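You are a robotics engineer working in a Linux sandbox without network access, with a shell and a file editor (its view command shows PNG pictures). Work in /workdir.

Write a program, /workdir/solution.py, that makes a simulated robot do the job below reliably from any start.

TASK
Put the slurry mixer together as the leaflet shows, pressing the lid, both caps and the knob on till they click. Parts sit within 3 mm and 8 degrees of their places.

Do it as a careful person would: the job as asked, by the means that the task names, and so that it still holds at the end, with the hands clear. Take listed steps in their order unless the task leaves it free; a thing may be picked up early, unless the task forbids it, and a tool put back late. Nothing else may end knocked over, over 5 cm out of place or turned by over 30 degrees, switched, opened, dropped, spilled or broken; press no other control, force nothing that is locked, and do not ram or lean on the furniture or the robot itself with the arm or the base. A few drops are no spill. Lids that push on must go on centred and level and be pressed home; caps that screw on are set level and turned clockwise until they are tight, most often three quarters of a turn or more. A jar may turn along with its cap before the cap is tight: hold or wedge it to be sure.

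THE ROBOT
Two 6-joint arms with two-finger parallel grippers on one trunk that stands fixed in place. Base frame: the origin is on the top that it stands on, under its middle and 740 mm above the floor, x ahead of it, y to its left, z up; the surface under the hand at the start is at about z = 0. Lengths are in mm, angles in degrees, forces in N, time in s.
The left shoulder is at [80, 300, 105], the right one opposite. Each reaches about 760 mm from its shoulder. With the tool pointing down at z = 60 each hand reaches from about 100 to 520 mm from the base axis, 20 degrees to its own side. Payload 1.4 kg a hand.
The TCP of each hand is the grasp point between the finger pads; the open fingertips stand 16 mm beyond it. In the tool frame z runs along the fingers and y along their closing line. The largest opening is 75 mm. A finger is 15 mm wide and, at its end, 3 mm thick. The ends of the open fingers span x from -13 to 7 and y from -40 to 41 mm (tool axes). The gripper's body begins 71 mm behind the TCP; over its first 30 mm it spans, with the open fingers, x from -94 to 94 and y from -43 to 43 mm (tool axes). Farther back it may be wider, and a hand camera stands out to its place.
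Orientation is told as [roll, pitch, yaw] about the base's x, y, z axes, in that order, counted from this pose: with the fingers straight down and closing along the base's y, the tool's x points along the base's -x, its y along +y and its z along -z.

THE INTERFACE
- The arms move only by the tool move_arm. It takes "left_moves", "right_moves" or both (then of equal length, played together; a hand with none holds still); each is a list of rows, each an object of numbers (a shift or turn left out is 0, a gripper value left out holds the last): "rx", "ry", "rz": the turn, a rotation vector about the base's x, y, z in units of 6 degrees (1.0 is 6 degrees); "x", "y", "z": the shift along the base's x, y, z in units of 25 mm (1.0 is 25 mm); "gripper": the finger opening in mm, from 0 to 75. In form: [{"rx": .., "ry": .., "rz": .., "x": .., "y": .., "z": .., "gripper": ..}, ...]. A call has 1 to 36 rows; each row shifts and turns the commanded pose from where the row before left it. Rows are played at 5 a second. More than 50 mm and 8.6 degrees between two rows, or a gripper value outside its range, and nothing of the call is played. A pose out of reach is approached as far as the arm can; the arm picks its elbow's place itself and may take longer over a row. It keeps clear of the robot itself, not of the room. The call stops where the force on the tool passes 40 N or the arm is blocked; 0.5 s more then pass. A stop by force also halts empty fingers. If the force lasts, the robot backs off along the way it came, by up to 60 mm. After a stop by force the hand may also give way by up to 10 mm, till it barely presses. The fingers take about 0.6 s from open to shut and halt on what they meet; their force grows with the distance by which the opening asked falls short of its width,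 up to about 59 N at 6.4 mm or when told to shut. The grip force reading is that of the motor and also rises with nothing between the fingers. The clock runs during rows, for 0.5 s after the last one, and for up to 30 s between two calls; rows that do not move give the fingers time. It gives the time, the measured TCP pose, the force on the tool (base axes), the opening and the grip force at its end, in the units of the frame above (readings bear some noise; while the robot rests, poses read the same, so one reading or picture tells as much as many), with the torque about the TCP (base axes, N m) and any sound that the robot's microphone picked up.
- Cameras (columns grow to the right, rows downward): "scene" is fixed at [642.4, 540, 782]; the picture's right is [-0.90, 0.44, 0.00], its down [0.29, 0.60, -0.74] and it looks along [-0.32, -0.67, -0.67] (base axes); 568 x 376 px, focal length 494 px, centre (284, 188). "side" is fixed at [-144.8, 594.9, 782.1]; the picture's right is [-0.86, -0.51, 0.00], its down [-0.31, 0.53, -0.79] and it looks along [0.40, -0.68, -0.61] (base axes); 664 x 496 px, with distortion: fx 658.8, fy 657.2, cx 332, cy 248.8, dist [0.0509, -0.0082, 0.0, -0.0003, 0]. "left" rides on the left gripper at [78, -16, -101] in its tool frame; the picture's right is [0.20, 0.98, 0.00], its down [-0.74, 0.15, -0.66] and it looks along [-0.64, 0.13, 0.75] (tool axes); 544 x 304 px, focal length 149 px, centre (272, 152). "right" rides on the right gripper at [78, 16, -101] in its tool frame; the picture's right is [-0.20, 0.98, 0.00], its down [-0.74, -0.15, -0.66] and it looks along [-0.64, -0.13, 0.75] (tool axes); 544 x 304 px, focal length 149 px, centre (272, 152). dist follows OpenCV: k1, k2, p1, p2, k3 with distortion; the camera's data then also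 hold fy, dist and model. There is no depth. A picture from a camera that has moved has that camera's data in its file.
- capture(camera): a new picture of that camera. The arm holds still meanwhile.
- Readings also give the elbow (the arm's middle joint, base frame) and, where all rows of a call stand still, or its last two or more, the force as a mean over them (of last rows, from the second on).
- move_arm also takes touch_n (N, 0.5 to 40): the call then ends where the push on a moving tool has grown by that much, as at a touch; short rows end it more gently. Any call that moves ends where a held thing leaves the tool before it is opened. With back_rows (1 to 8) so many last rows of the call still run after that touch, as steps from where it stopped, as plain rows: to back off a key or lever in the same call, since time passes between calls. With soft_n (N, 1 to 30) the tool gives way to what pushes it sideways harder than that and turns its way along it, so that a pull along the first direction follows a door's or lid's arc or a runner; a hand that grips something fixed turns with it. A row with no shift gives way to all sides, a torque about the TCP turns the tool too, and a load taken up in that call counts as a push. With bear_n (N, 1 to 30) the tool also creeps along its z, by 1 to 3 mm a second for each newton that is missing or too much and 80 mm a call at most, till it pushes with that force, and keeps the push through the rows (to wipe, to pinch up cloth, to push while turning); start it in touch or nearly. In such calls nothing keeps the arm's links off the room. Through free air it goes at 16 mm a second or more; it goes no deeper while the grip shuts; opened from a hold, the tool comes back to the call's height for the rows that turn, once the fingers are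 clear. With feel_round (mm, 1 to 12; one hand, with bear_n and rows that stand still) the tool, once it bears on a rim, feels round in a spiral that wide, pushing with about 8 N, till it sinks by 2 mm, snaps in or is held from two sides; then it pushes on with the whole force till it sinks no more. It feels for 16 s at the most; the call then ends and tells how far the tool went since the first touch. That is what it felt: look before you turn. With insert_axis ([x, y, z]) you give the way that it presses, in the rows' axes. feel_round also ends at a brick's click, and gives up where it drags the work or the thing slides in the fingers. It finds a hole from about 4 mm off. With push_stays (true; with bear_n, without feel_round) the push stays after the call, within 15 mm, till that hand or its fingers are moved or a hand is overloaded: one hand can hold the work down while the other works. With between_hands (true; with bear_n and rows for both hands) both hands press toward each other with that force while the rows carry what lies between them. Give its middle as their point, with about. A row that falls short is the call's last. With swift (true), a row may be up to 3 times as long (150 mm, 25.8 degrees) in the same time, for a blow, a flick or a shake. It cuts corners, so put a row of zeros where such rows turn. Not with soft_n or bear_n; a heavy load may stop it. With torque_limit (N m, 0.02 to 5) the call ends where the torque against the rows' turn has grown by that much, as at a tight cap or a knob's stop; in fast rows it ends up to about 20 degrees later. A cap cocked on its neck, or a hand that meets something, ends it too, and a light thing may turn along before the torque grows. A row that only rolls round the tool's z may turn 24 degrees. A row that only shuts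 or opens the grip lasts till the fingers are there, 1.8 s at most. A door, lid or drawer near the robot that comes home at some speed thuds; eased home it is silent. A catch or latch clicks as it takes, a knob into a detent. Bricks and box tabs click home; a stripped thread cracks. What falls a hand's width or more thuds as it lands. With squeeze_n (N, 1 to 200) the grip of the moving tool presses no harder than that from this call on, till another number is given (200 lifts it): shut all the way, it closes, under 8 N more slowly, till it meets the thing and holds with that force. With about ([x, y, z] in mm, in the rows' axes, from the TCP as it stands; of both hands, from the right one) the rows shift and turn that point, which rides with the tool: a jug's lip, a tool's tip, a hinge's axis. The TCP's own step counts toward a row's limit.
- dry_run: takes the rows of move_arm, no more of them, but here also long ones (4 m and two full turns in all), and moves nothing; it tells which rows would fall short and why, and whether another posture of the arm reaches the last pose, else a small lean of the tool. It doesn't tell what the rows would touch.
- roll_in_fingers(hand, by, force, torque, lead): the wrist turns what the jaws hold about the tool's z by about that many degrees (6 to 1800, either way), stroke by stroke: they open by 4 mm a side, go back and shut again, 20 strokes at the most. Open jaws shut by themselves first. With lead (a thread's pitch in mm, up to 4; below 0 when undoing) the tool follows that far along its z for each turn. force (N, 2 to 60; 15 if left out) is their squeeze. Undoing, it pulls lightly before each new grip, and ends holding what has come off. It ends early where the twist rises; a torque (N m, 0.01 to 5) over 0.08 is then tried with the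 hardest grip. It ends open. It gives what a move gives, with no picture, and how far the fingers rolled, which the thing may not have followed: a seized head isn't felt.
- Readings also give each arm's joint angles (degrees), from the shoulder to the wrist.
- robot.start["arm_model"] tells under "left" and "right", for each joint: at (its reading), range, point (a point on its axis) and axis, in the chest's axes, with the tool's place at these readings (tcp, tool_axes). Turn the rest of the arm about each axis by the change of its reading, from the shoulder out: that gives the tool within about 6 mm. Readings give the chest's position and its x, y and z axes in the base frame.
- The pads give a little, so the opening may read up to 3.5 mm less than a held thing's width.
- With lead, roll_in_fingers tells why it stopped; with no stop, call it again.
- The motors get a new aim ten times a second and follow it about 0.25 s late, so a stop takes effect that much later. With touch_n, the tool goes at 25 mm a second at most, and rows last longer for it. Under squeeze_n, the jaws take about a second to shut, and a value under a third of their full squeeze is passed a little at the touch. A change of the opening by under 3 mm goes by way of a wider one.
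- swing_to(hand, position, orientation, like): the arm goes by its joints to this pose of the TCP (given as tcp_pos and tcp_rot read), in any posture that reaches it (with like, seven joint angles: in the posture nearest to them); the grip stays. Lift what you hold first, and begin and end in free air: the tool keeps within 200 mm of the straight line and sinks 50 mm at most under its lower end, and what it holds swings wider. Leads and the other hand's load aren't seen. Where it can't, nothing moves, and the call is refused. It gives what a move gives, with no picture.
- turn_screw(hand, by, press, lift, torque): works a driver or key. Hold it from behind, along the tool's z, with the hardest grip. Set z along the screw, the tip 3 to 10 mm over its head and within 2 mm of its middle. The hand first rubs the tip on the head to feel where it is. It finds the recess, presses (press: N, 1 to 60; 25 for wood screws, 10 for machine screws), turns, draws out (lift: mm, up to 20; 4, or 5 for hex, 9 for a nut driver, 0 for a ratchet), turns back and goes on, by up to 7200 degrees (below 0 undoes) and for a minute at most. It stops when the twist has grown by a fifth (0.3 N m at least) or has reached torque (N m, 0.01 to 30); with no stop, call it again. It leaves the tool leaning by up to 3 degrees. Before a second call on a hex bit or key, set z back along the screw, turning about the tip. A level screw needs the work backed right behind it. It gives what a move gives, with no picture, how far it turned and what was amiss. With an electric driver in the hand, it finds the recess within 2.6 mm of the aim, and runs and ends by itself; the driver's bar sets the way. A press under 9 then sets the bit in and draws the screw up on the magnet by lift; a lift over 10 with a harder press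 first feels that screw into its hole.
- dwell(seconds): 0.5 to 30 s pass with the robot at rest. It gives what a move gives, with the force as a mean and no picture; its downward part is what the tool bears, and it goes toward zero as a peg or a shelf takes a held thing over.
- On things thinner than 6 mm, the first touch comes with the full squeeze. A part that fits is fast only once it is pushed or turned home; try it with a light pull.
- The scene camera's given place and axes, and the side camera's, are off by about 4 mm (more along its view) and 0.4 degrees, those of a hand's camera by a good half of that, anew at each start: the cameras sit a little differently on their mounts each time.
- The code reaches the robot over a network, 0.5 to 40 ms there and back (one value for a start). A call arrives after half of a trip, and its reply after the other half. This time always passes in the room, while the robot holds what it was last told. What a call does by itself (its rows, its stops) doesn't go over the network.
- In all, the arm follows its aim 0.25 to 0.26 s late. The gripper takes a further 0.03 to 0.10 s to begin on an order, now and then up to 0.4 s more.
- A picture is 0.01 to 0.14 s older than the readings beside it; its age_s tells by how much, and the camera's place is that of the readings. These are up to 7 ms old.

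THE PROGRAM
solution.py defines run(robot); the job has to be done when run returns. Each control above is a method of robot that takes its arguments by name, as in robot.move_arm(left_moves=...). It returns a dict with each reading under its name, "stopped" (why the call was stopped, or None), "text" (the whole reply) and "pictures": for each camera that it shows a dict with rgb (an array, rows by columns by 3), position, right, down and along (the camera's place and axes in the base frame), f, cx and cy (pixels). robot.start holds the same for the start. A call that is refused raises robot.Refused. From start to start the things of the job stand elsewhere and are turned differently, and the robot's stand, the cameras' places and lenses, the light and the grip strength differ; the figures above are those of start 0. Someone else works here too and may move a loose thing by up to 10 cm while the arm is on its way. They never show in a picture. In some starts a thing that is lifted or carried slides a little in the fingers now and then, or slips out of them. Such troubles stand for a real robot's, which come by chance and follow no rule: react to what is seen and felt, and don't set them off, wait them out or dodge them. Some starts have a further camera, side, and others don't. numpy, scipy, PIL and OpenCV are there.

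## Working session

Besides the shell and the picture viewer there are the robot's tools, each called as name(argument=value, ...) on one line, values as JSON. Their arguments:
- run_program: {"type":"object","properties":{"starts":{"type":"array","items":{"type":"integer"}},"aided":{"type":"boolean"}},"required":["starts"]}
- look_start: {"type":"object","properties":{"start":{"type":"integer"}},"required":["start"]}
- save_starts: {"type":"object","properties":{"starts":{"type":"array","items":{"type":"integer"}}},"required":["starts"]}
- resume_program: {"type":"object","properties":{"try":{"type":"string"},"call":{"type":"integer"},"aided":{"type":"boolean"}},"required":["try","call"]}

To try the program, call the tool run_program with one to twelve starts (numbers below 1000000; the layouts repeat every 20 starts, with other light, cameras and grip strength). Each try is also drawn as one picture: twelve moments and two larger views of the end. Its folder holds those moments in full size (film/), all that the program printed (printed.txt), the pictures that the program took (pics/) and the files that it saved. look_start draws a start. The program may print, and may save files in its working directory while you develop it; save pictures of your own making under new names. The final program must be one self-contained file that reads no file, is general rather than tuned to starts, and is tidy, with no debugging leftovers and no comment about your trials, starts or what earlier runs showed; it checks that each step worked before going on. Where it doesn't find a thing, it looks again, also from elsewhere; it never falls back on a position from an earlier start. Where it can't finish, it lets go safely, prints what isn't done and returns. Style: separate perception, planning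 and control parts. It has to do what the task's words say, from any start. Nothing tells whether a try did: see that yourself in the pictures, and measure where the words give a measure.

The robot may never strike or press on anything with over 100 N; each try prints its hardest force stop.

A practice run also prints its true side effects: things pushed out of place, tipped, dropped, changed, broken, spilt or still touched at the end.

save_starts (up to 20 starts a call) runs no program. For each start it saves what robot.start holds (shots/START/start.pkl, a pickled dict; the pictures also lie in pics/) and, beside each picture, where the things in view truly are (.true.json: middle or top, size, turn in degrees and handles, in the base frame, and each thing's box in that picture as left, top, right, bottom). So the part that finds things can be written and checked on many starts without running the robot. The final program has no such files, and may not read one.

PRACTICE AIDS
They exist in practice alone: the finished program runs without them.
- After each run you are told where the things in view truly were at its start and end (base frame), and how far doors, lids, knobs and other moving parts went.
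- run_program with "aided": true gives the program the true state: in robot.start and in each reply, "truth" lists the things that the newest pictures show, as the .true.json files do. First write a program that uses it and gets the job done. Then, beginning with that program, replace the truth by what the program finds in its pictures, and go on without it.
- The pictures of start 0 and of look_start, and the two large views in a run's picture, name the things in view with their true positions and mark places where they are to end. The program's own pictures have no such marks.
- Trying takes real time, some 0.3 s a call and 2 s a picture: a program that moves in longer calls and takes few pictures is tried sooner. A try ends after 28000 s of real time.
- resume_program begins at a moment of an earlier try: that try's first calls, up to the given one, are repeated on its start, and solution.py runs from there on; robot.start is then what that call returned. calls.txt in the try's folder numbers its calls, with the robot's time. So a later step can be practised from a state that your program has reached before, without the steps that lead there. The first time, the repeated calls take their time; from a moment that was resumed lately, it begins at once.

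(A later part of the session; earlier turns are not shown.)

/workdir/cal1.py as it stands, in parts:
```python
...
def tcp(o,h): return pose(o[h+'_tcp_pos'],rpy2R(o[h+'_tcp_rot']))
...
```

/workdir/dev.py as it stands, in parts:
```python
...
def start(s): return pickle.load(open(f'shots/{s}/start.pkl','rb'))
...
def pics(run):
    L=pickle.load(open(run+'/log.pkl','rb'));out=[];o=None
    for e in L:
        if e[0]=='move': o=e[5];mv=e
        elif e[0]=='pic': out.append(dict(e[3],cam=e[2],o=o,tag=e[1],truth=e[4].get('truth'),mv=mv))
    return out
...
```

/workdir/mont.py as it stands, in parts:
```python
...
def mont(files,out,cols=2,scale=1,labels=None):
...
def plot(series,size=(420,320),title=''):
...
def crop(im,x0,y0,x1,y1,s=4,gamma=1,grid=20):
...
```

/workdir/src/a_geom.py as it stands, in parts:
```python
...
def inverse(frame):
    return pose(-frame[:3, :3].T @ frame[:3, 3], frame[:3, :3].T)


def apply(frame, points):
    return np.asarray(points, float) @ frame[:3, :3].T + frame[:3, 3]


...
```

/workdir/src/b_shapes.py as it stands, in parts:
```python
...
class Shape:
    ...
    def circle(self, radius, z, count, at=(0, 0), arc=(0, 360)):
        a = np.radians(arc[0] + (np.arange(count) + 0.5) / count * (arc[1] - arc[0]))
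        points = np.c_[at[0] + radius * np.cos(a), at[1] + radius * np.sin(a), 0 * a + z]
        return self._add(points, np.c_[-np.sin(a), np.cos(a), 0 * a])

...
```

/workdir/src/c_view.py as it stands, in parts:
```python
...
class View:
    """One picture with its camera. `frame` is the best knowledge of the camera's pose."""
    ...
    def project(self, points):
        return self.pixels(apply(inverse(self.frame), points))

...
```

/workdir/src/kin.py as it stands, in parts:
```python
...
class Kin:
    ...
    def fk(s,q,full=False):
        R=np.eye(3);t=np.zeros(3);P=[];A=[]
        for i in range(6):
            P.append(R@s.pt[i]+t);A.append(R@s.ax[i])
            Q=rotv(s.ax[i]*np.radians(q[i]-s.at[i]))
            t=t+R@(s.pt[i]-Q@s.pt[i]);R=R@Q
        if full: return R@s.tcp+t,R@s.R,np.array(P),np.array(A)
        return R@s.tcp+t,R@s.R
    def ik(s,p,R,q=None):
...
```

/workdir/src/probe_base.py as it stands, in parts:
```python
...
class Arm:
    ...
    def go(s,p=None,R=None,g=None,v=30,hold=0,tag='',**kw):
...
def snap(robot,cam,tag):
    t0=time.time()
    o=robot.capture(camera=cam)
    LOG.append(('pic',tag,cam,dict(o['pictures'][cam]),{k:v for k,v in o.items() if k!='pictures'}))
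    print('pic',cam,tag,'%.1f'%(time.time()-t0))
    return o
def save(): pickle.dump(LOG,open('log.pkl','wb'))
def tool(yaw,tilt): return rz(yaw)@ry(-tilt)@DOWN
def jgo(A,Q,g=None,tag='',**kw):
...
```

View /workdir/v/a.png

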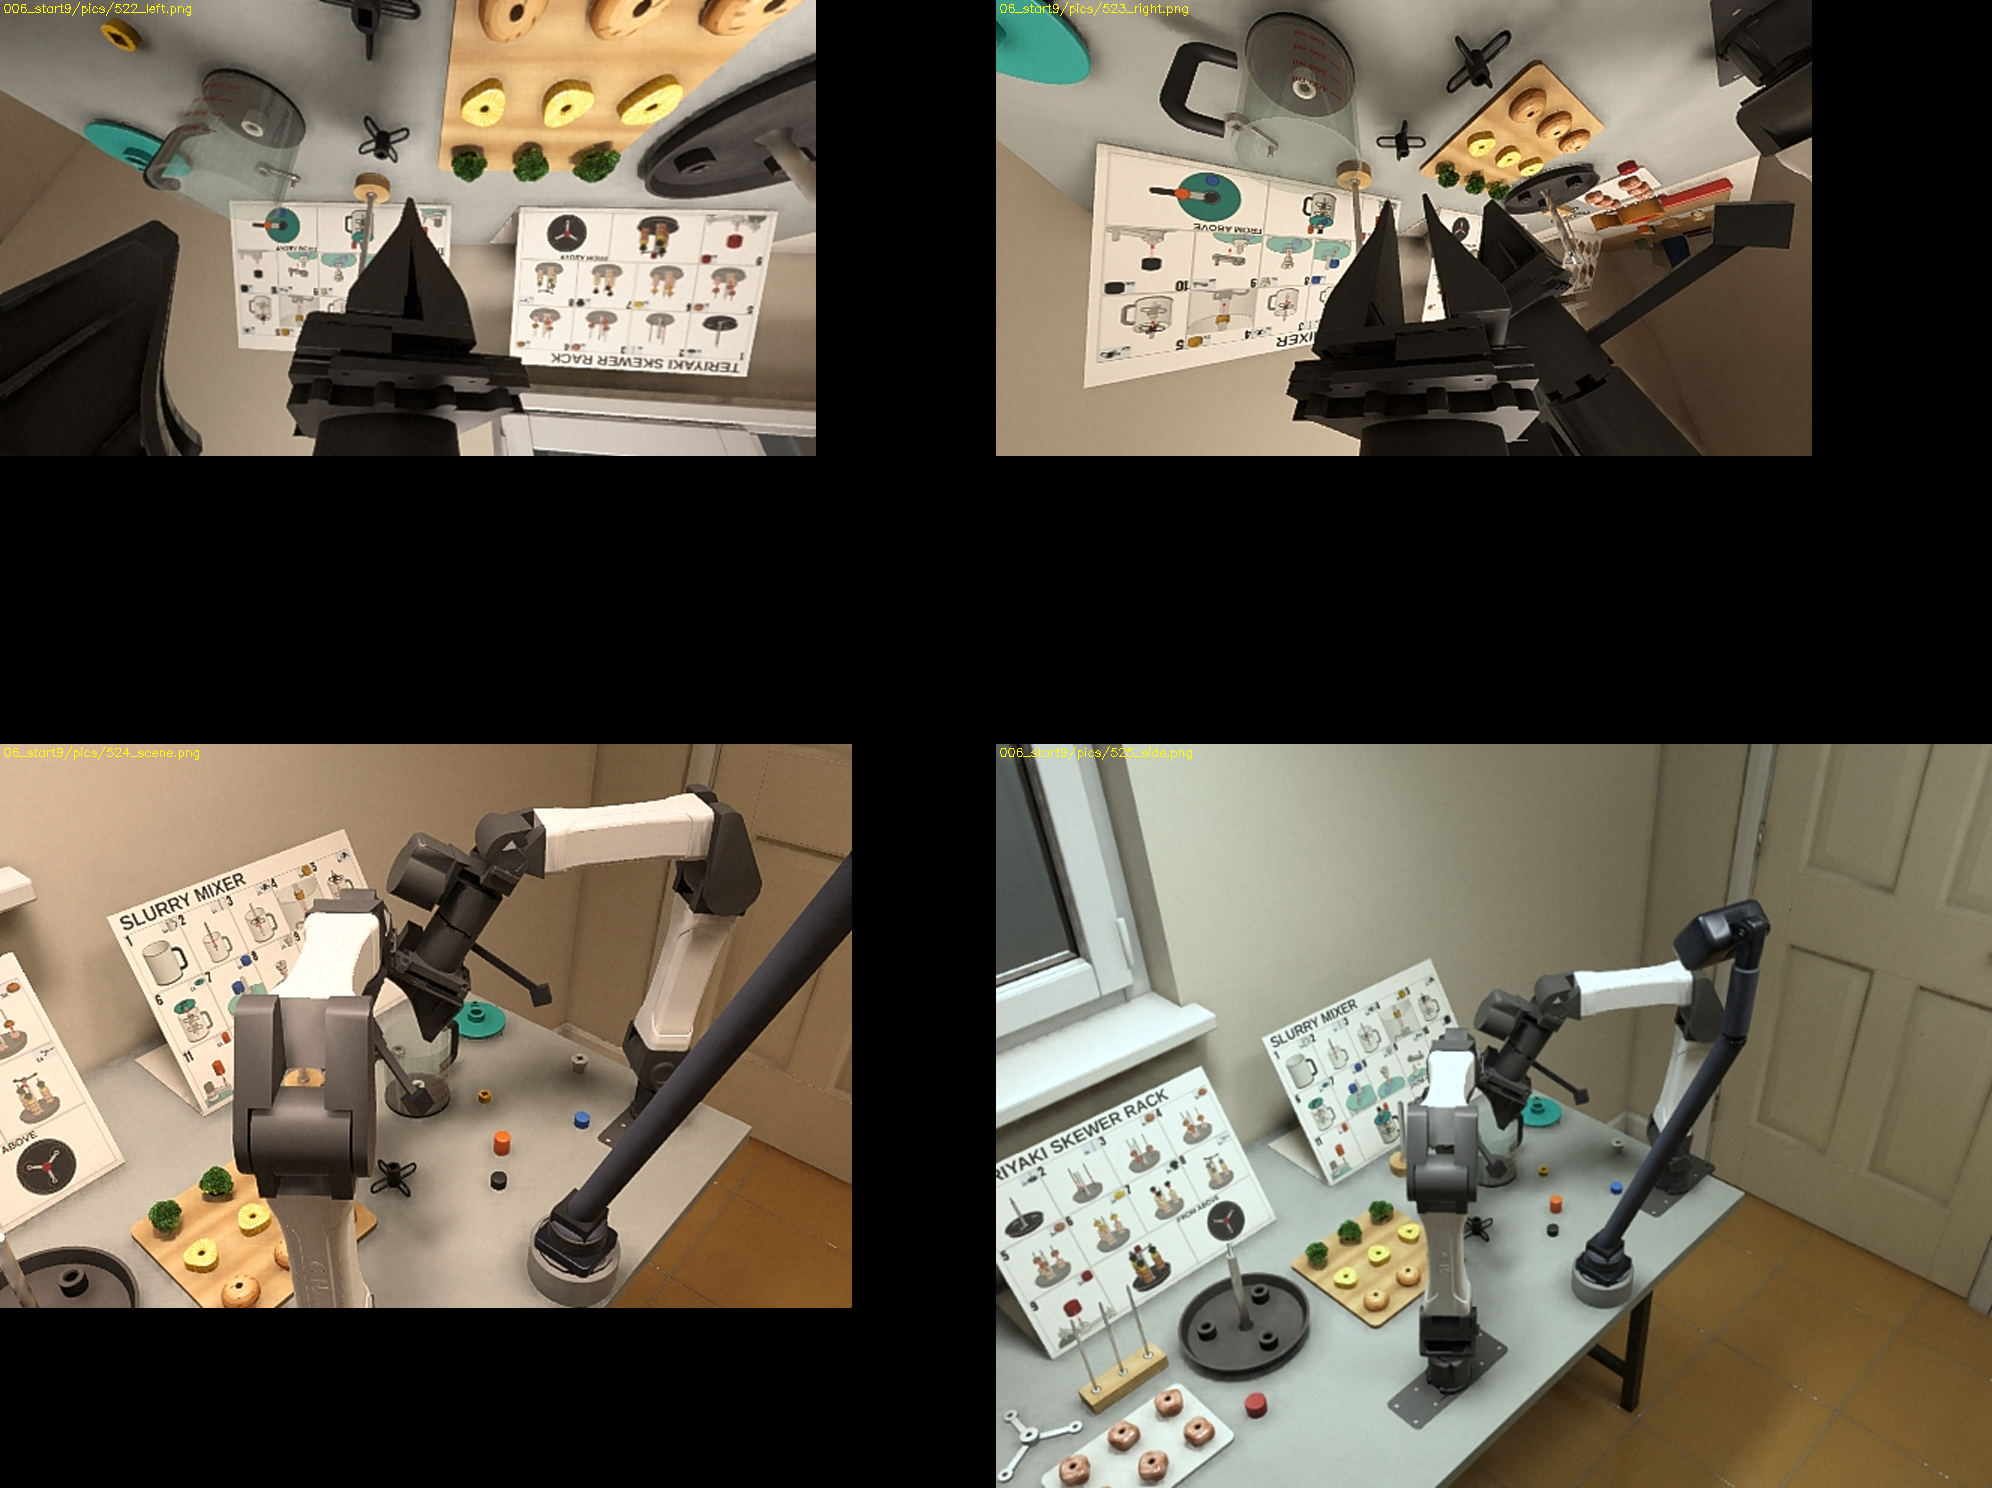

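```bash
cd /workdir && cat > src/p5.py <<'E'
def jmove(A,q0,q1,g=None):
    p0,R0=A.K.fk(q0);p1,R1=A.K.fk(q1)
    n=int(max(2,np.linalg.norm(p1-p0)/25,np.abs(q1-q0).sum()/7))+1
    Q=[q0+(q1-q0)*a for a in np.linspace(0,1,n+1)[1:]]+[q1]*5
    for i in range(0,len(Q),36):
        o=jgo(A,Q[i:i+36],g)
        if 'out of reach' in o['text']: print([l for l in o['text'].split('\n') if 'reach' in l])
def run(robot):
  try:
    A=Arm(robot,'left');K=A.K
    A.go([330,280,260],tool(0,35),hold=2)
    q0,_=K.ik(A.cp,A.cR,A.q)
    c=np.array(robot.start['pictures']['side']['position'])
    rng=np.random.default_rng(0)
    for ax,sg in [(1,1),(1,-1),(0,-1),(0,1)]:
        best=None
        for t in range(300):
            p=rng.uniform([120,380,380],[330,620,600]);d=c-p;d/=np.linalg.norm(d)
            z=np.array([1,1,0])+rng.normal(size=3)*.5
            for k in range(3):
                z-=d*(z@d);z/=np.linalg.norm(z);d=c-(p-30*z);d/=np.linalg.norm(d)
            z-=d*(z@d);z/=np.linalg.norm(z)
            R=np.array([np.cross(d*sg,z),d*sg,z]).T if ax==1 else np.array([d*sg,np.cross(z,d*sg),z]).T
            q,m=K.ik(p,R,[40,-20,70,0,90,0])
            if m>4 and (best is None or np.linalg.norm(c-p)<best[0]):
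                P=robot.start['pictures']['side'];C=np.array([P['right'],P['down'],P['along']])@(p-50*z-c)
                if abs(C[0]/C[2])<.3 and abs(C[1]/C[2])<.2: best=(np.linalg.norm(c-p),q)
        print(ax,sg,best)
        if best is None: continue
        jmove(A,q0,best[1],20);q0=best[1];snap(robot,'side',(ax,sg))
        for g in (0,45,75):
            jmove(A,q0,q0,g);snap(robot,'side',(ax,sg))
            if ax==1 and sg==1: snap(robot,'left','own')
  finally: save()
E
cat src/kin.py src/probe_base.py src/p5.py > solution.py
cat > t5.py <<'E'
from dev import *
for s in range(20):
    P=start(s)['pictures']
    print(s,*[(k,np.round(P[k]['position']),np.round(P[k]['along'],2),round(P[k]['f'])) for k in ('scene','side') if k in P],start(s)['left_tcp_pos'],start(s)['right_tcp_pos'])
E
python3 t5.py | sed 's/array//g'
```

```text
0 ('scene', ([642., 540., 782.]), ([-0.32, -0.67, -0.67]), 494) ('side', ([-145.,  595.,  782.]), ([ 0.4 , -0.68, -0.61]), 659) [399.5, 292.0, 115.2] [398.7, -292.2, 122.3]
1 ('scene', ([-260.,  428.,  839.]), ([ 0.51, -0.53, -0.68]), 516) ('side', ([637., 438., 839.]), ([-0.41, -0.54, -0.74]), 653) [399.1, 292.5, 116.4] [399.8, -292.2, 123.1]
2 ('scene', ([ 278., -787.,  723.]), ([-0.02,  0.72, -0.7 ]), 516) ('side', ([ -41.,   73., 1059.]), ([ 0.33, -0.13, -0.94]), 578) [398.3, 291.7, 122.9] [396.9, -291.5, 128.4]
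3 ('scene', ([ -4., 409., 909.]), ([ 0.29, -0.55, -0.79]), 516) ('side', ([ 671.,  528., 1196.]), ([-0.3 , -0.48, -0.83]), 659) [398.2, 292.3, 115.4] [398.5, -291.6, 122.6]
4 ('scene', ([-196.,  489.,  856.]), ([ 0.41, -0.64, -0.66]), 516) ('side', ([524., 537., 856.]), ([-0.27, -0.65, -0.71]), 659) [398.3, 292.8, 115.5] [399.9, -293.3, 122.2]
5 ('scene', ([451., 446., 897.]), ([-0.24, -0.64, -0.73]), 516) ('side', ([-186.,  332.,  897.]), ([ 0.4 , -0.56, -0.73]), 659) [400.3, 292.1, 113.6] [399.9, -292.4, 122.6]
6 ('scene', ([-112.,  521.,  838.]), ([ 0.36, -0.63, -0.69]), 516) ('side', ([596., 495., 838.]), ([-0.32, -0.63, -0.71]), 659) [398.5, 291.9, 117.1] [399.5, -292.6, 122.8]
7 ('scene', ([-96., 481., 818.]), ([ 0.37, -0.61, -0.7 ]), 516) ('side', ([568., 448., 818.]), ([-0.34, -0.56, -0.76]), 659) [397.6, 292.7, 115.4] [400.1, -293.2, 122.1]
8 ('scene', ([-105.,  408.,  878.]), ([ 0.38, -0.53, -0.76]), 516) ('side', ([633., 280., 877.]), ([-0.41, -0.38, -0.83]), 492) [399.8, 291.9, 123.1] [398.3, -292.3, 126.5]
9 ('scene', ([-251.,  514.,  739.]), ([ 0.55, -0.6 , -0.58]), 516) ('side', ([-633.,  977., 1190.]), ([ 0.54, -0.6 , -0.59]), 659) [398.7, 291.6, 117.1] [399.6, -292.1, 123.0]
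10 ('scene', ([-207.,  460.,  847.]), ([ 0.42, -0.59, -0.69]), 516) ('side', ([ 610.,  737., 1097.]), ([-0.28, -0.63, -0.72]), 659) [399.5, 291.8, 115.8] [400.0, -292.8, 123.0]
11 ('scene', ([-219.,  505.,  796.]), ([ 0.41, -0.65, -0.64]), 516) ('side', ([714., 396., 796.]), ([-0.47, -0.53, -0.71]), 628) [399.0, 292.8, 115.3] [398.8, -293.0, 122.8]
12 ('scene', ([-259.,  510.,  720.]), ([ 0.52, -0.62, -0.58]), 516) ('side', ([596., 300., 923.]), ([-0.34, -0.45, -0.83]), 619) [399.2, 292.8, 115.5] [399.2, -291.9, 122.5]
13 ('scene', ([-54., 442., 872.]), ([ 0.34, -0.57, -0.75]), 516) ('side', ([566., 462., 872.]), ([-0.3 , -0.59, -0.75]), 659) [400.5, 292.3, 114.7] [400.4, -292.9, 122.3]
14 ('scene', ([-244.,  486.,  764.]), ([ 0.52, -0.59, -0.61]), 516) ('side', ([728., 453., 764.]), ([-0.47, -0.58, -0.67]), 659) [398.9, 291.8, 116.6] [399.5, -293.3, 123.0]
15 ('scene', ([-194.,  549.,  771.]), ([ 0.47, -0.65, -0.6 ]), 516) ('side', ([635., 269., 928.]), ([-0.37, -0.4 , -0.84]), 659) [398.6, 292.2, 114.4] [399.3, -293.2, 122.1]
16 ('scene', ([-106.,  575.,  754.]), ([ 0.38, -0.69, -0.62]), 516) ('side', ([644., 492., 754.]), ([-0.43, -0.61, -0.66]), 659) [398.9, 292.0, 112.7] [399.3, -291.7, 122.2]
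17 ('scene', ([-111.,  518.,  857.]), ([ 0.38, -0.6 , -0.7 ]), 516) ('side', ([596., 490., 857.]), ([-0.31, -0.62, -0.72]), 659) [400.3, 292.5, 115.8] [398.6, -293.1, 122.4]
18 ('scene', ([-181.,  336.,  923.]), ([ 0.42, -0.45, -0.79]), 516) ('side', ([424., 457., 923.]), ([-0.22, -0.58, -0.79]), 659) [400.3, 292.4, 125.4] [398.6, -292.6, 126.7]
19 ('scene', ([-285.,  547.,  702.]), ([ 0.56, -0.63, -0.54]), 516) ('side', ([-694., 1016., 1121.]), ([ 0.56, -0.62, -0.54]), 659) [397.4, 291.9, 106.2] [399.6, -293.0, 126.5]
```

```bash
cd /workdir && sed -i 's/rng.uniform(\[120,380,380\],\[330,620,600\])/rng.uniform([150,60,330],[330,300,560])/; s/z=np.array(\[1,1,0\])/z=np.array([1,0.3,0])/; s/\[40,-20,70,0,90,0\]/[-40,-40,90,0,90,0]/; s/range(300)/range(500)/' src/p5.py && cat src/kin.py src/probe_base.py src/p5.py > solution.py
```

```text
(no output)
```

run_program(starts=[0], aided=true)

```text
start 0: the program ran to its end; ended at 59 s after 31 calls; force stops 0; side effects: none; picture: runs/007_start0/film.png
truly, at the start (base frame, mm): mixer jug middle [241.0, -196.0, 55.0], turned -107.0 degrees; square shaft middle [465.0, 19.0, 81.0], turned -84.0 degrees; wire beater middle [136.0, -25.0, 15.0], turned -157.0 degrees; beater spacer middle [467.0, 116.0, 6.0], turned 41.0 degrees; wire beater middle [367.0, 26.0, 15.0], turned -46.0 degrees; shaft bush middle [455.0, -137.0, 12.0], turned 134.0 degrees; mixer crank middle [376.0, -103.0, 12.0], turned 79.0 degrees; mixer lid middle [398.0, -235.0, 13.0], turned -73.0 degrees; shaft cap middle [497.0, -213.0, 8.0], turned -129.0 degrees; crank knob middle [235.0, -33.0, 14.0], turned -84.0 degrees; spout cap middle [491.0, -321.0, 8.0], turned 17.0 degrees; broccoli crown middle [386.0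, 279.0, 29.0], turned -146.0 degrees; broccoli crown middle [386.0, 207.0, 29.0], turned -99.0 degrees; pineapple chunk middle [312.0, 279.0, 18.0], turned -177.0 degrees; pineapple chunk middle [313.0, 206.0, 18.0], turned -130.0 degrees; vegetable board middle [314.0, 207.0, 5.0], turned -90.0 degrees
truly, at the end (base frame, mm): mixer jug middle [241.0, -196.0, 55.0], turned -107.0 degrees; square shaft middle [465.0, 19.0, 81.0], turned -84.0 degrees; wire beater middle [136.0, -25.0, 15.0], turned -157.0 degrees; beater spacer middle [467.0, 116.0, 6.0], turned 41.0 degrees; wire beater middle [367.0, 26.0, 15.0], turned -46.0 degrees; shaft bush middle [455.0, -137.0, 12.0], turned 134.0 degrees; mixer crank middle [376.0, -103.0, 12.0], turned 79.0 degrees; mixer lid middle [398.0, -235.0, 13.0], turned -73.0 degrees; shaft cap middle [497.0, -213.0, 8.0], turned -129.0 degrees; crank knob middle [235.0, -33.0, 14.0], turned -84.0 degrees; spout cap middle [491.0, -321.0, 8.0], turned 17.0 degrees; mixer leaflet middle [630.0, -135.0, 133.0], turned -90.0 degrees; shaft stand middle [465.0, 19.0, 11.0], turned -84.0 degrees; broccoli crown middle [386.0, 135.0, 29.0], turned -52.0 degrees; pineapple chunk middle [314.0, 133.0, 18.0], turned -83.0 degrees
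left  t 2.1 cmd [330. 280. 260.] err [-2.3  0.5 -1.7] [-0.3  1.4 -0.8] f [2.3 1.2 2.7] w 75.0 None [] 1.4
1 1 (np.float64(530.8469394979995), array([-73.1, -73.7,  96.9,  29.9,  45.3,  -8.6]))
["left hand out of reach, approached as far as the arm can: row 32 (row 32: the arm would meet the robot's body; short by 10.0 mm and 3.0 degrees)"]
pic side (1, 1) 0.8
pic side (1, 1) 0.9
pic left own 0.3
pic side (1, 1) 0.9
pic left own 0.3
pic side (1, 1) 0.9
pic left own 0.3
1 -1 (np.float64(525.5802172591665), array([ 24. , -65. , 136.3, -31.1, 116.2, 110.3]))
['left hand out of reach, approached as far as the arm can: row 7 (row 7: joint 4 at its end (1 is at the shoulder); short by 3.0 mm and 3.0 degrees)']
pic side (1, -1) 0.7
pic side (1, -1) 0.7
pic side (1, -1) 0.9
pic side (1, -1) 0.8
0 -1 (np.float64(534.544637768919), array([-76.5, -69.3, 108.2,  13.9,  47.8,  82.2]))
pic side (0, -1) 0.8
pic side (0, -1) 0.8
pic side (0, -1) 0.9
pic side (0, -1) 0.8
0 1 None
```

```bash
cd /workdir && ls runs/007_start0/pics/*side.png; F=$(ls runs/007_start0/pics/*side.png | sed -n '2p;6p;10p;13p'); python3 mont.py v/a.png 2 1.3 $F
```

```text
runs/007_start0/pics/000_side.png
runs/007_start0/pics/005_side.png
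runs/007_start0/pics/007_side.png
runs/007_start0/pics/011_side.png
runs/007_start0/pics/014_side.png
runs/007_start0/pics/019_side.png
runs/007_start0/pics/021_side.png
runs/007_start0/pics/024_side.png
runs/007_start0/pics/026_side.png
runs/007_start0/pics/030_side.png
runs/007_start0/pics/032_side.png
runs/007_start0/pics/035_side.png
runs/007_start0/pics/037_side.png
```

View /workdir/v/a.png

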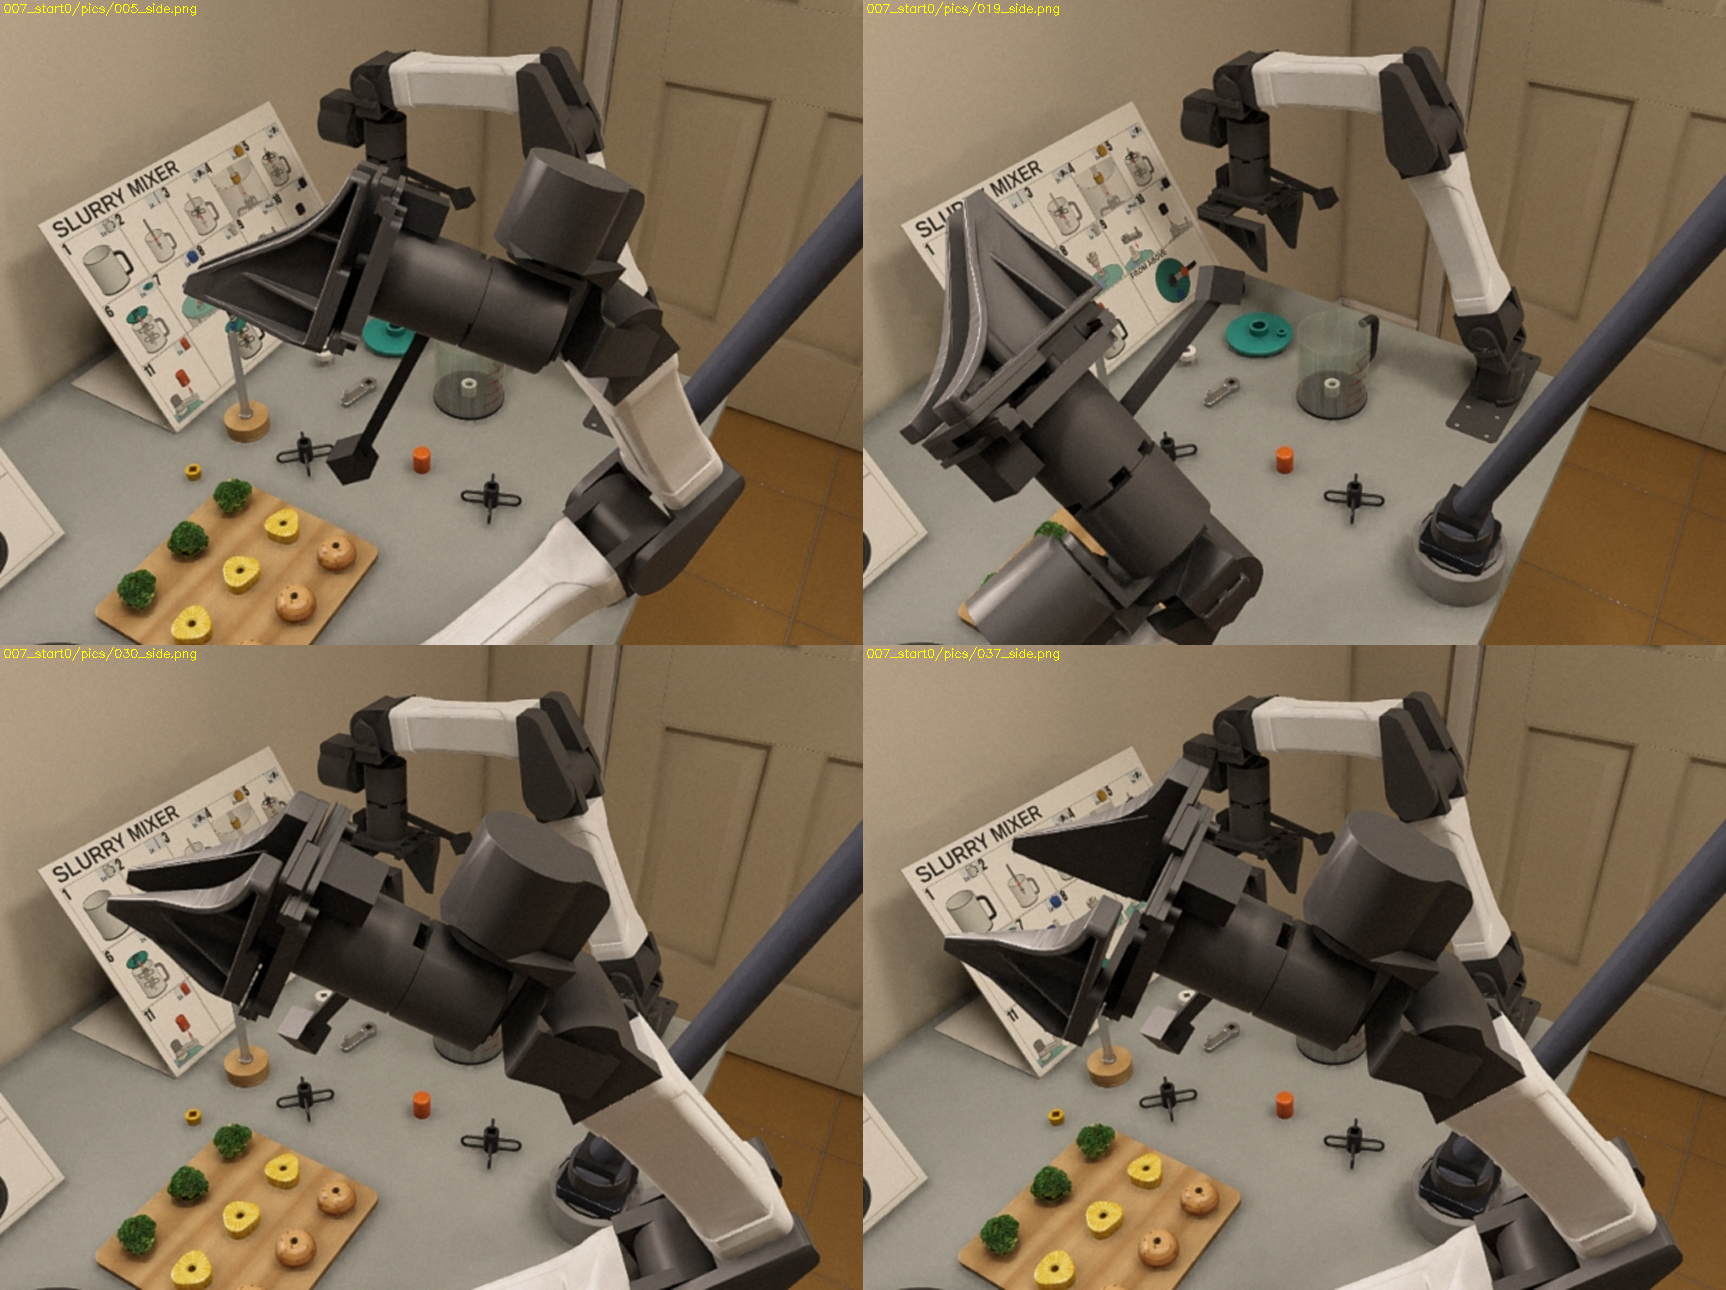

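```bash
cd /workdir && cat > t6.py <<'E'
from cal1 import *
P=pics('runs/007_start0')
def rect(p,T,y,x0,x1,z0,z1,s,gam=.6):
    v=View(p['cam'],p)
    X,Z=np.meshgrid(np.arange(x0,x1,1/s),np.arange(z0,z1,1/s))
    uv=v.project(apply(T,np.stack([X,0*X+y,Z],-1)))
    im=cv2.remap(v.rgb[...,::-1].copy(),uv.astype('f4'),None,cv2.INTER_CUBIC).clip(0,255)
    im=(255*(im/255)**gam).astype('u1')
    for x in range(x0,x1,10):
        for z in range(z0,z1,10):
            cv2.circle(im,(int((x-x0)*s),int((z-z0)*s)),2 if x%50==0 and z%50==0 else 1,(0,0,255) if x==0 or z==0 else (0,255,0),-1)
    return im
a=rect(P[0],tcp(P[0]['o'],'left'),0,-160,120,-260,40,3)
own=[p for p in P if p['cam']=='left']
T=tcp(own[2]['o'],'left');print(own[2]['o']['left_gripper_width'])
b=rect(own[2],T,37.5,-100,20,-90,30,7.5,.45)
mont([a,b,crop(own[2]['rgb'][...,::-1].copy(),170,100,400,304,4,.5),crop(own[0]['rgb'][...,::-1].copy(),170,100,400,304,4,.5)],'v/a.png',2)
print(apply(inverse(tcp(P[0]['o'],'left')),P[0]['position']))
E
python3 t6.py
```

```text
75.0
[-160.15  483.87  -85.75]
```

View /workdir/v/a.png

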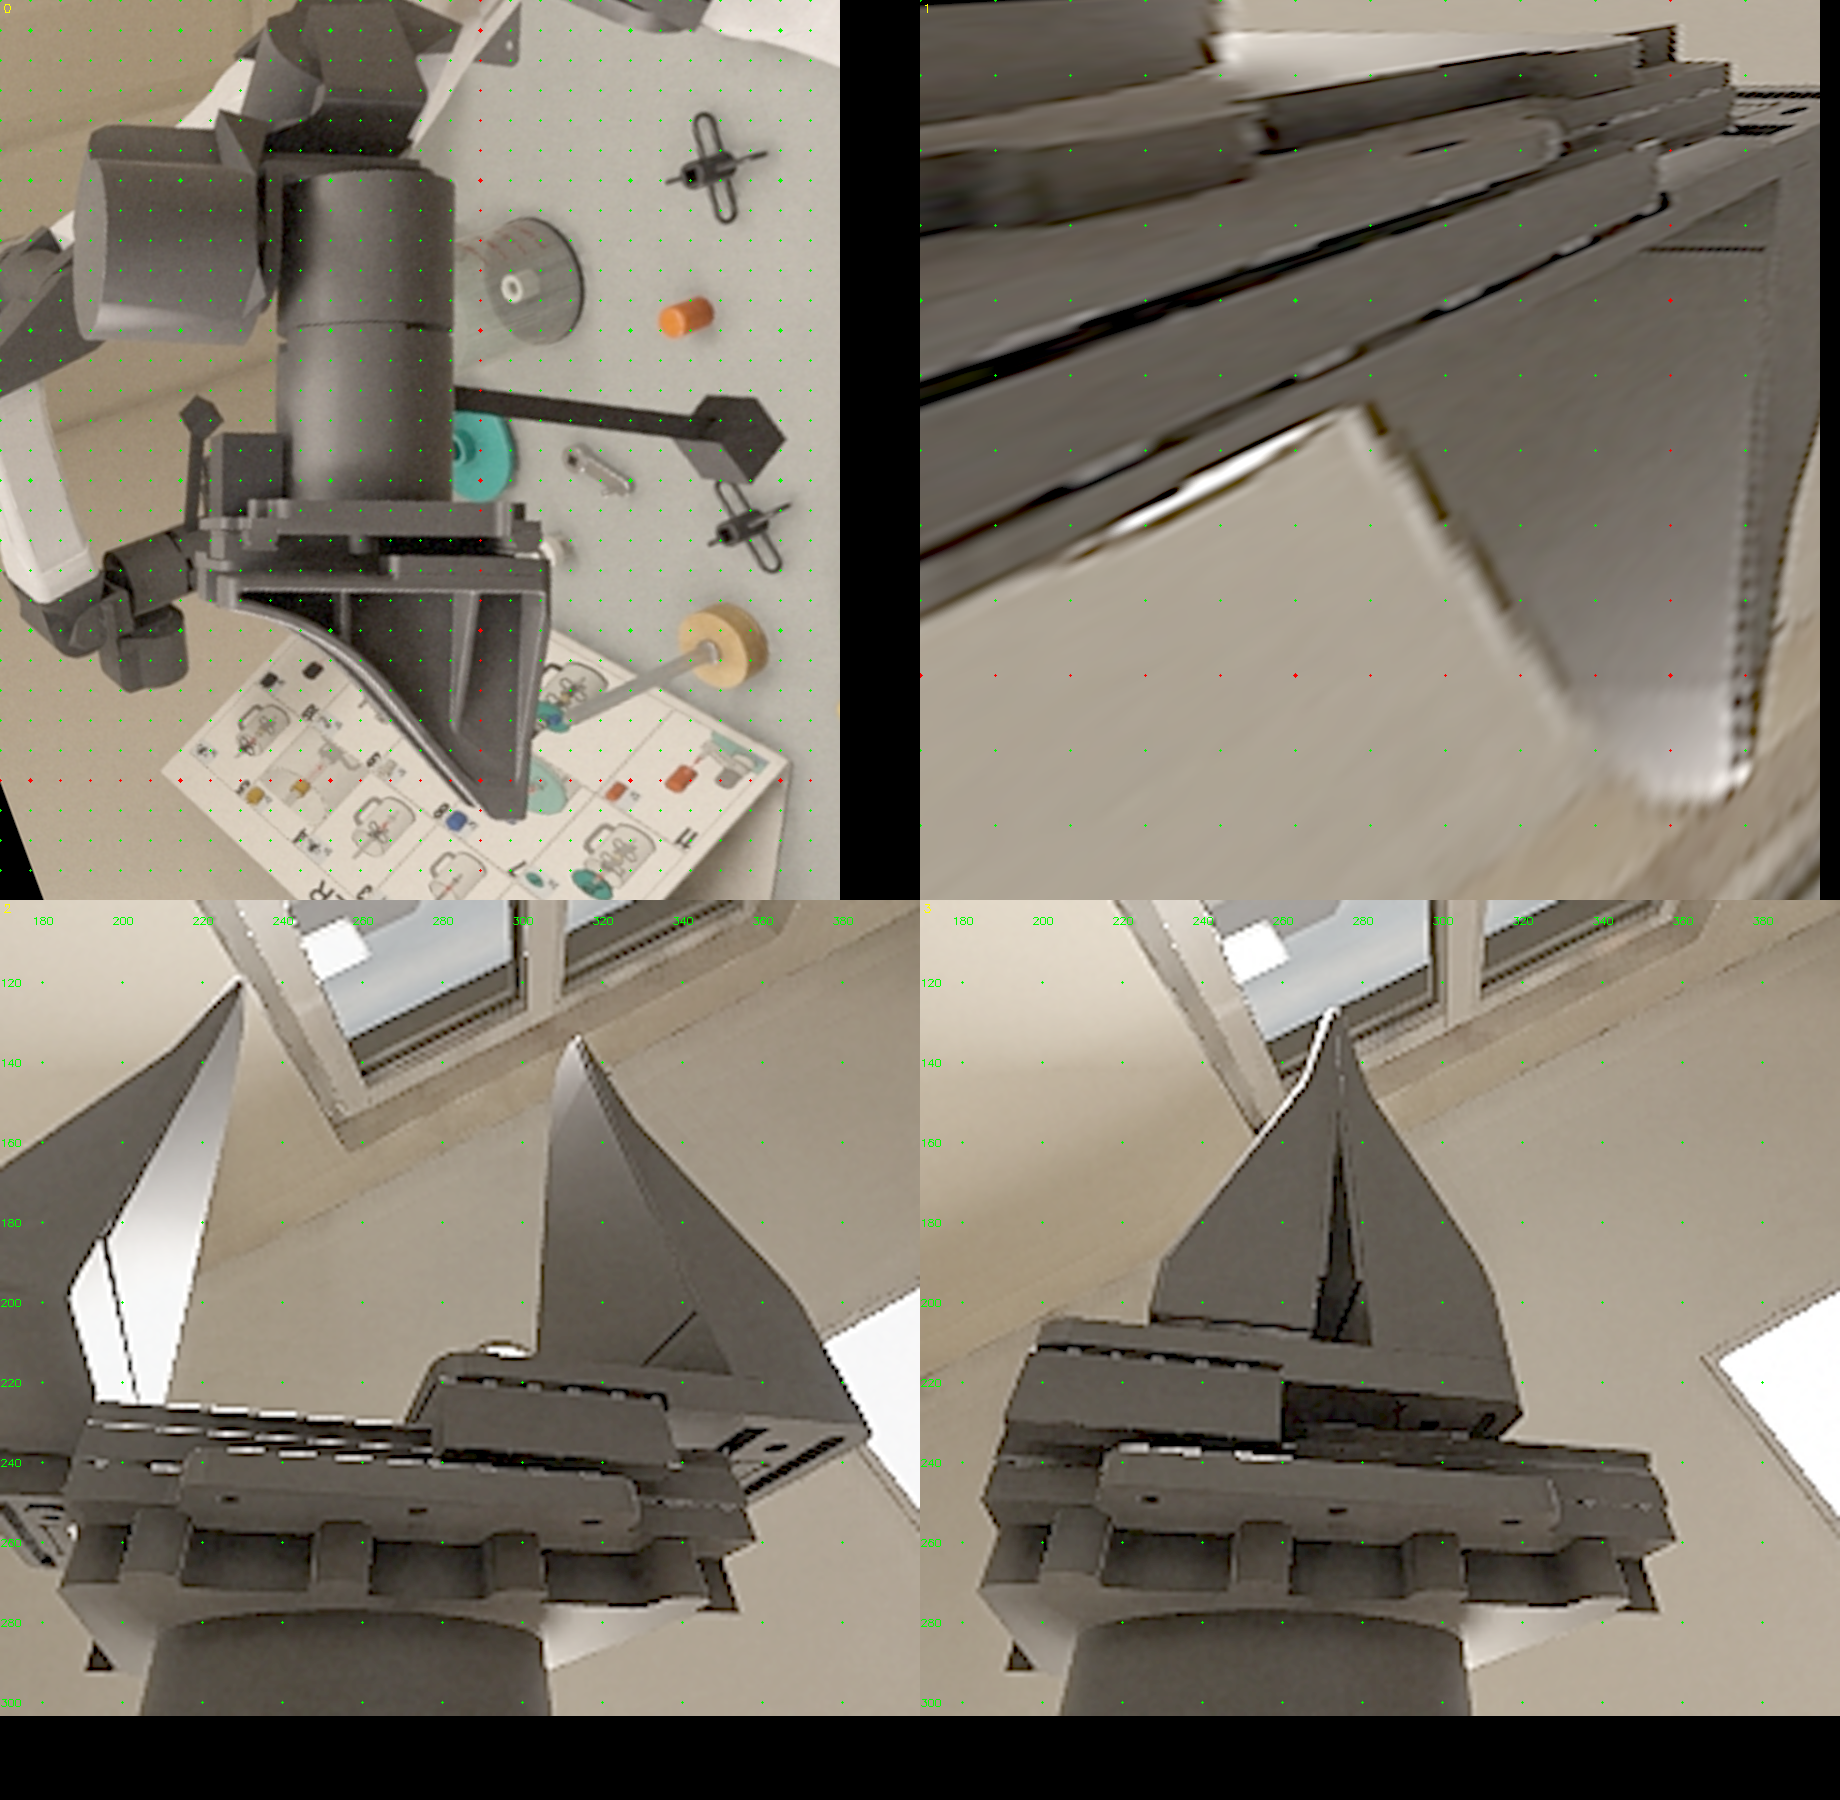

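```bash
cd /workdir && python3 - <<'E'
from dev import *
import itertools
for s in (0,3,9):
  for h in ('left','right'):
    K=Kin(start(s),h)
    p,R,P,A=K.fk([0,0,90,90,90,0],True)
    print(s,h,p,R.round(3).ravel(),'\n',P.ravel().round(1),'\n',A.round(3).ravel())
print(start(0)['arm_model']['right'])
E
```

```text
0 left [280.92 299.98 188.77] [-1.  0. -0.  0.  1. -0.  0. -0. -1.] 
 [ 60.  300.   64.1  80.  300.  105.   80.  300.  369.1 325.  300.  429.  364.5 300.  355.  324.9 300.  319.8] 
 [ 0.  0. -1.  0.  1.  0.  0.  1.  0.  0.  1.  0.  1. -0. -0.  0.  0.  1.]
0 right [ 280.97 -299.93  188.73] [-1.  0. -0.  0.  1.  0.  0.  0. -1.] 
 [  60.  -300.    64.1   80.  -300.   105.    79.9 -300.   369.   325.  -300.   429.   364.5 -300.   355.   325.  -300.   319.7] 
 [ 0.  0.  1. -0.  1.  0. -0.  1.  0. -0.  1. -0. -1. -0.  0. -0. -0. -1.]
3 left [281.   300.04 188.78] [-1.  0. -0.  0.  1. -0.  0. -0. -1.] 
 [ 60.  300.   64.1  80.  300.  105.   80.  299.9 369.  325.  299.9 429.1 364.5 300.  355.1 325.  300.  319.7] 
 [ 0.  0. -1.  0.  1.  0.  0.  1.  0.  0.  1. -0.  1. -0. -0.  0.  0.  1.]
3 right [ 280.98 -299.93  188.8 ] [-1.  0.  0.  0.  1.  0. -0.  0. -1.] 
 [  60.  -300.    64.1   80.  -299.9  105.    80.  -300.   369.   325.  -300.   429.   364.5 -300.   355.   325.  -300.   319.8] 
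 [ 0.  0.  1. -0.  1.  0. -0.  1.  0. -0.  1.  0. -1. -0. -0. -0.  0. -1.]
9 left [281.02 300.   188.71] [-1. -0.  0. -0.  1.  0. -0.  0. -1.] 
 [ 60.  300.   64.1  80.  299.9 105.   80.  300.  369.  325.  300.  429.1 364.5 300.  355.1 325.  300.  319.8] 
 [ 0.  0. -1. -0.  1.  0. -0.  1.  0. -0.  1.  0.  1.  0.  0. -0. -0.  1.]
9 right [ 280.96 -299.97  188.71] [-1.  0. -0.  0.  1.  0.  0.  0. -1.] 
 [  60.  -300.    64.1   80.  -300.   105.    80.  -300.   369.   325.  -300.   429.   364.5 -300.   355.   324.9 -300.   319.7] 
 [ 0.  0.  1. -0.  1.  0. -0.  1.  0. -0.  1.  0. -1. -0.  0. -0.  0. -1.]
{'at': [0.55, 25.57, 0.0, 73.92, 81.11, 88.75, 0.98], 'range': [[-148.0, 173.0], [-88.0, 118.0], [0.0, 0.0], [2.0, 175.0], [-88.0, 88.0], [2.0, 178.0], [-118.0, 118.0]], 'point': [[60.0, -300.0, -40.9], [80.0, -299.8, 0.0], [80.0, -299.8, 0.0], [193.9, -298.7, 238.2], [445.5, -296.3, 256.9], [484.2, -295.9, 182.5], [444.3, -295.5, 147.7]], 'axis': [[0.0, 0.0, 1.0], [-0.0096, 1.0, 0.0], [0.0, 0.0, 0.0], [-0.0096, 1.0, 0.0], [-0.0096, 1.0, 0.0], [-0.9999, -0.0096, 0.0105], [-0.0108, 0.0217, -0.9997]], 'slides': [False, False, False, False, False, False, False], 'tcp': [398.9, -292.3, 17.2], 'tool_axes': [[-0.9999, 0.0075, 0.0109], [0.0078, 0.9997, 0.0217], [-0.0108, 0.0217, -0.9997]]}
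```

```bash
cd /workdir && cat > t7.py <<'E'
from dev import *
ims=[]
for s in (0,3,7,13):
    L=pickle.load(open(f'runs/005_start{s}/log.pkl','rb'))
    for h in ('right','left'):
        M=[e for e in L if e[0]=='move' and e[2]==h and len(e)>6]
        E=[];Dq=[];Q=[]
        for e in M:
            if 'out of reach' in e[5]['text']: break
            q=np.array(e[5][h+'_joint angles'])[[0,1,3,4,5,6]]
            if abs(e[6][-1]-e[6][-4:]).max()>0: continue
            E.append(e[6][-1]-q);Dq.append(e[6][-1]-e[6][0]);Q.append(q)
        E=np.array(E);Dq=np.array(Dq)
        if len(E)<5: continue
        print(s,h,len(E))
        for sg in (1,-1): print('   ',*[f'{E[Dq[:,j]*sg>3,j].mean():6.2f}±{E[Dq[:,j]*sg>3,j].std():.2f}' for j in range(6)])
        if h=='right': ims+=[plot([(Dq[:,j],E[:,j],0)],(300,220),f'{s} j{j+1}') for j in range(6)]
mont(ims,'v/a.png',6)
E
python3 t7.py; cat src/p2.py; cat runs/004_start0/printed.txt | cut -c1-170 | head -70
```

```text
0 right 61
      0.21±0.18   1.06±0.29   0.67±0.31   1.23±0.30   1.22±0.14   0.64±0.20
     -0.50±0.23  -1.22±0.49  -1.44±0.34  -0.81±0.31  -1.19±0.22  -0.89±0.21
0 left 26
      0.33±0.16   1.13±0.27   0.94±0.21   1.24±0.36   1.11±0.11   0.89±0.16
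     -0.30±0.16  -1.60±0.21  -0.95±0.62  -1.40±0.27  -1.13±0.18  -0.91±0.18
3 left 26
      0.39±0.13   1.19±0.28   0.83±0.25   1.25±0.20   1.08±0.10   0.94±0.12
     -0.28±0.09  -1.33±0.29  -1.60±0.36  -0.82±0.23  -0.90±0.13  -0.69±0.18
7 left 26
      0.44±0.12   1.17±0.19   0.95±0.21   1.53±0.17   0.89±0.19   0.77±0.14
     -0.37±0.12  -1.40±0.24  -1.39±0.24  -1.41±0.23  -0.87±0.15  -0.64±0.12
13 left 26
      0.25±0.12   1.33±0.31   0.76±0.33   1.41±0.22   1.01±0.18   0.61±0.17
     -0.39±0.23  -1.25±0.30  -1.66±0.33  -1.26±0.43  -1.09±0.20  -0.75±0.14
def run(robot):
  try:
    A=Arm(robot,'right')
    A.go([400,-290,200],tool(0,25))
    A.go([350,-120,200],tool(32,25),hold=3)
    q0,_=A.K.ik(A.cp,A.cR,A.q)
    rng=np.random.default_rng(0)
    s=np.array([1,1,1,-1,1,1])*np.array([1.5,2.5,3.,3,3,3])
    for k in range(8):
        q=q0+rng.uniform(-.3,.3,6)
        jgo(A,[q-s*a for a in [.5,1,1,.8,.6,.4,.2,0,0,0]],tag='appr')
    for k in range(8):
        q=q0+rng.uniform(-.3,.3,6)
        jgo(A,[q-s*a for a in [.5,1,1]+list(np.linspace(.9,0,16))+[0,0]],tag='apprslow')
    amp=np.array([1,1.8,-2.2,2.2,2.2,1.8])
    for k in range(8):
        q=q0+rng.uniform(-.5,.5,6)
        jgo(A,[q]+[q+amp*a*(-1)**i for i,a in enumerate(np.linspace(1,.2,16))]+[q],tag='dith')
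    for k in range(8):
        q=q0+rng.uniform(-.5,.5,6)
        jgo(A,[q]+[q+amp*a*(-1)**(i//2) for i,a in enumerate(np.linspace(.8,.2,32))]+[q],tag='dith2')
    for a in np.linspace(.4,1.5,12):
      for sg in [1,1,-1,-1]:
        q=A.q.copy()
        jgo(A,[q,q+sg*a*amp,q],tag='pulse')
  finally: save()
right  t 1.3 cmd [ 400. -290.  200.] err [-3.6  0.8 -3. ] [0.9 1.9 0.6] f [3.6 0.  4.6] w 75.0 None [] 0.6
right  t 3.6 cmd [ 350. -120.  200.] err [-7.3 -3.9 -2.1] [ 0.2  1.3 -0.6] f [-4.1 -3.1 -4.1] w 75.0 None [] 0.9
```

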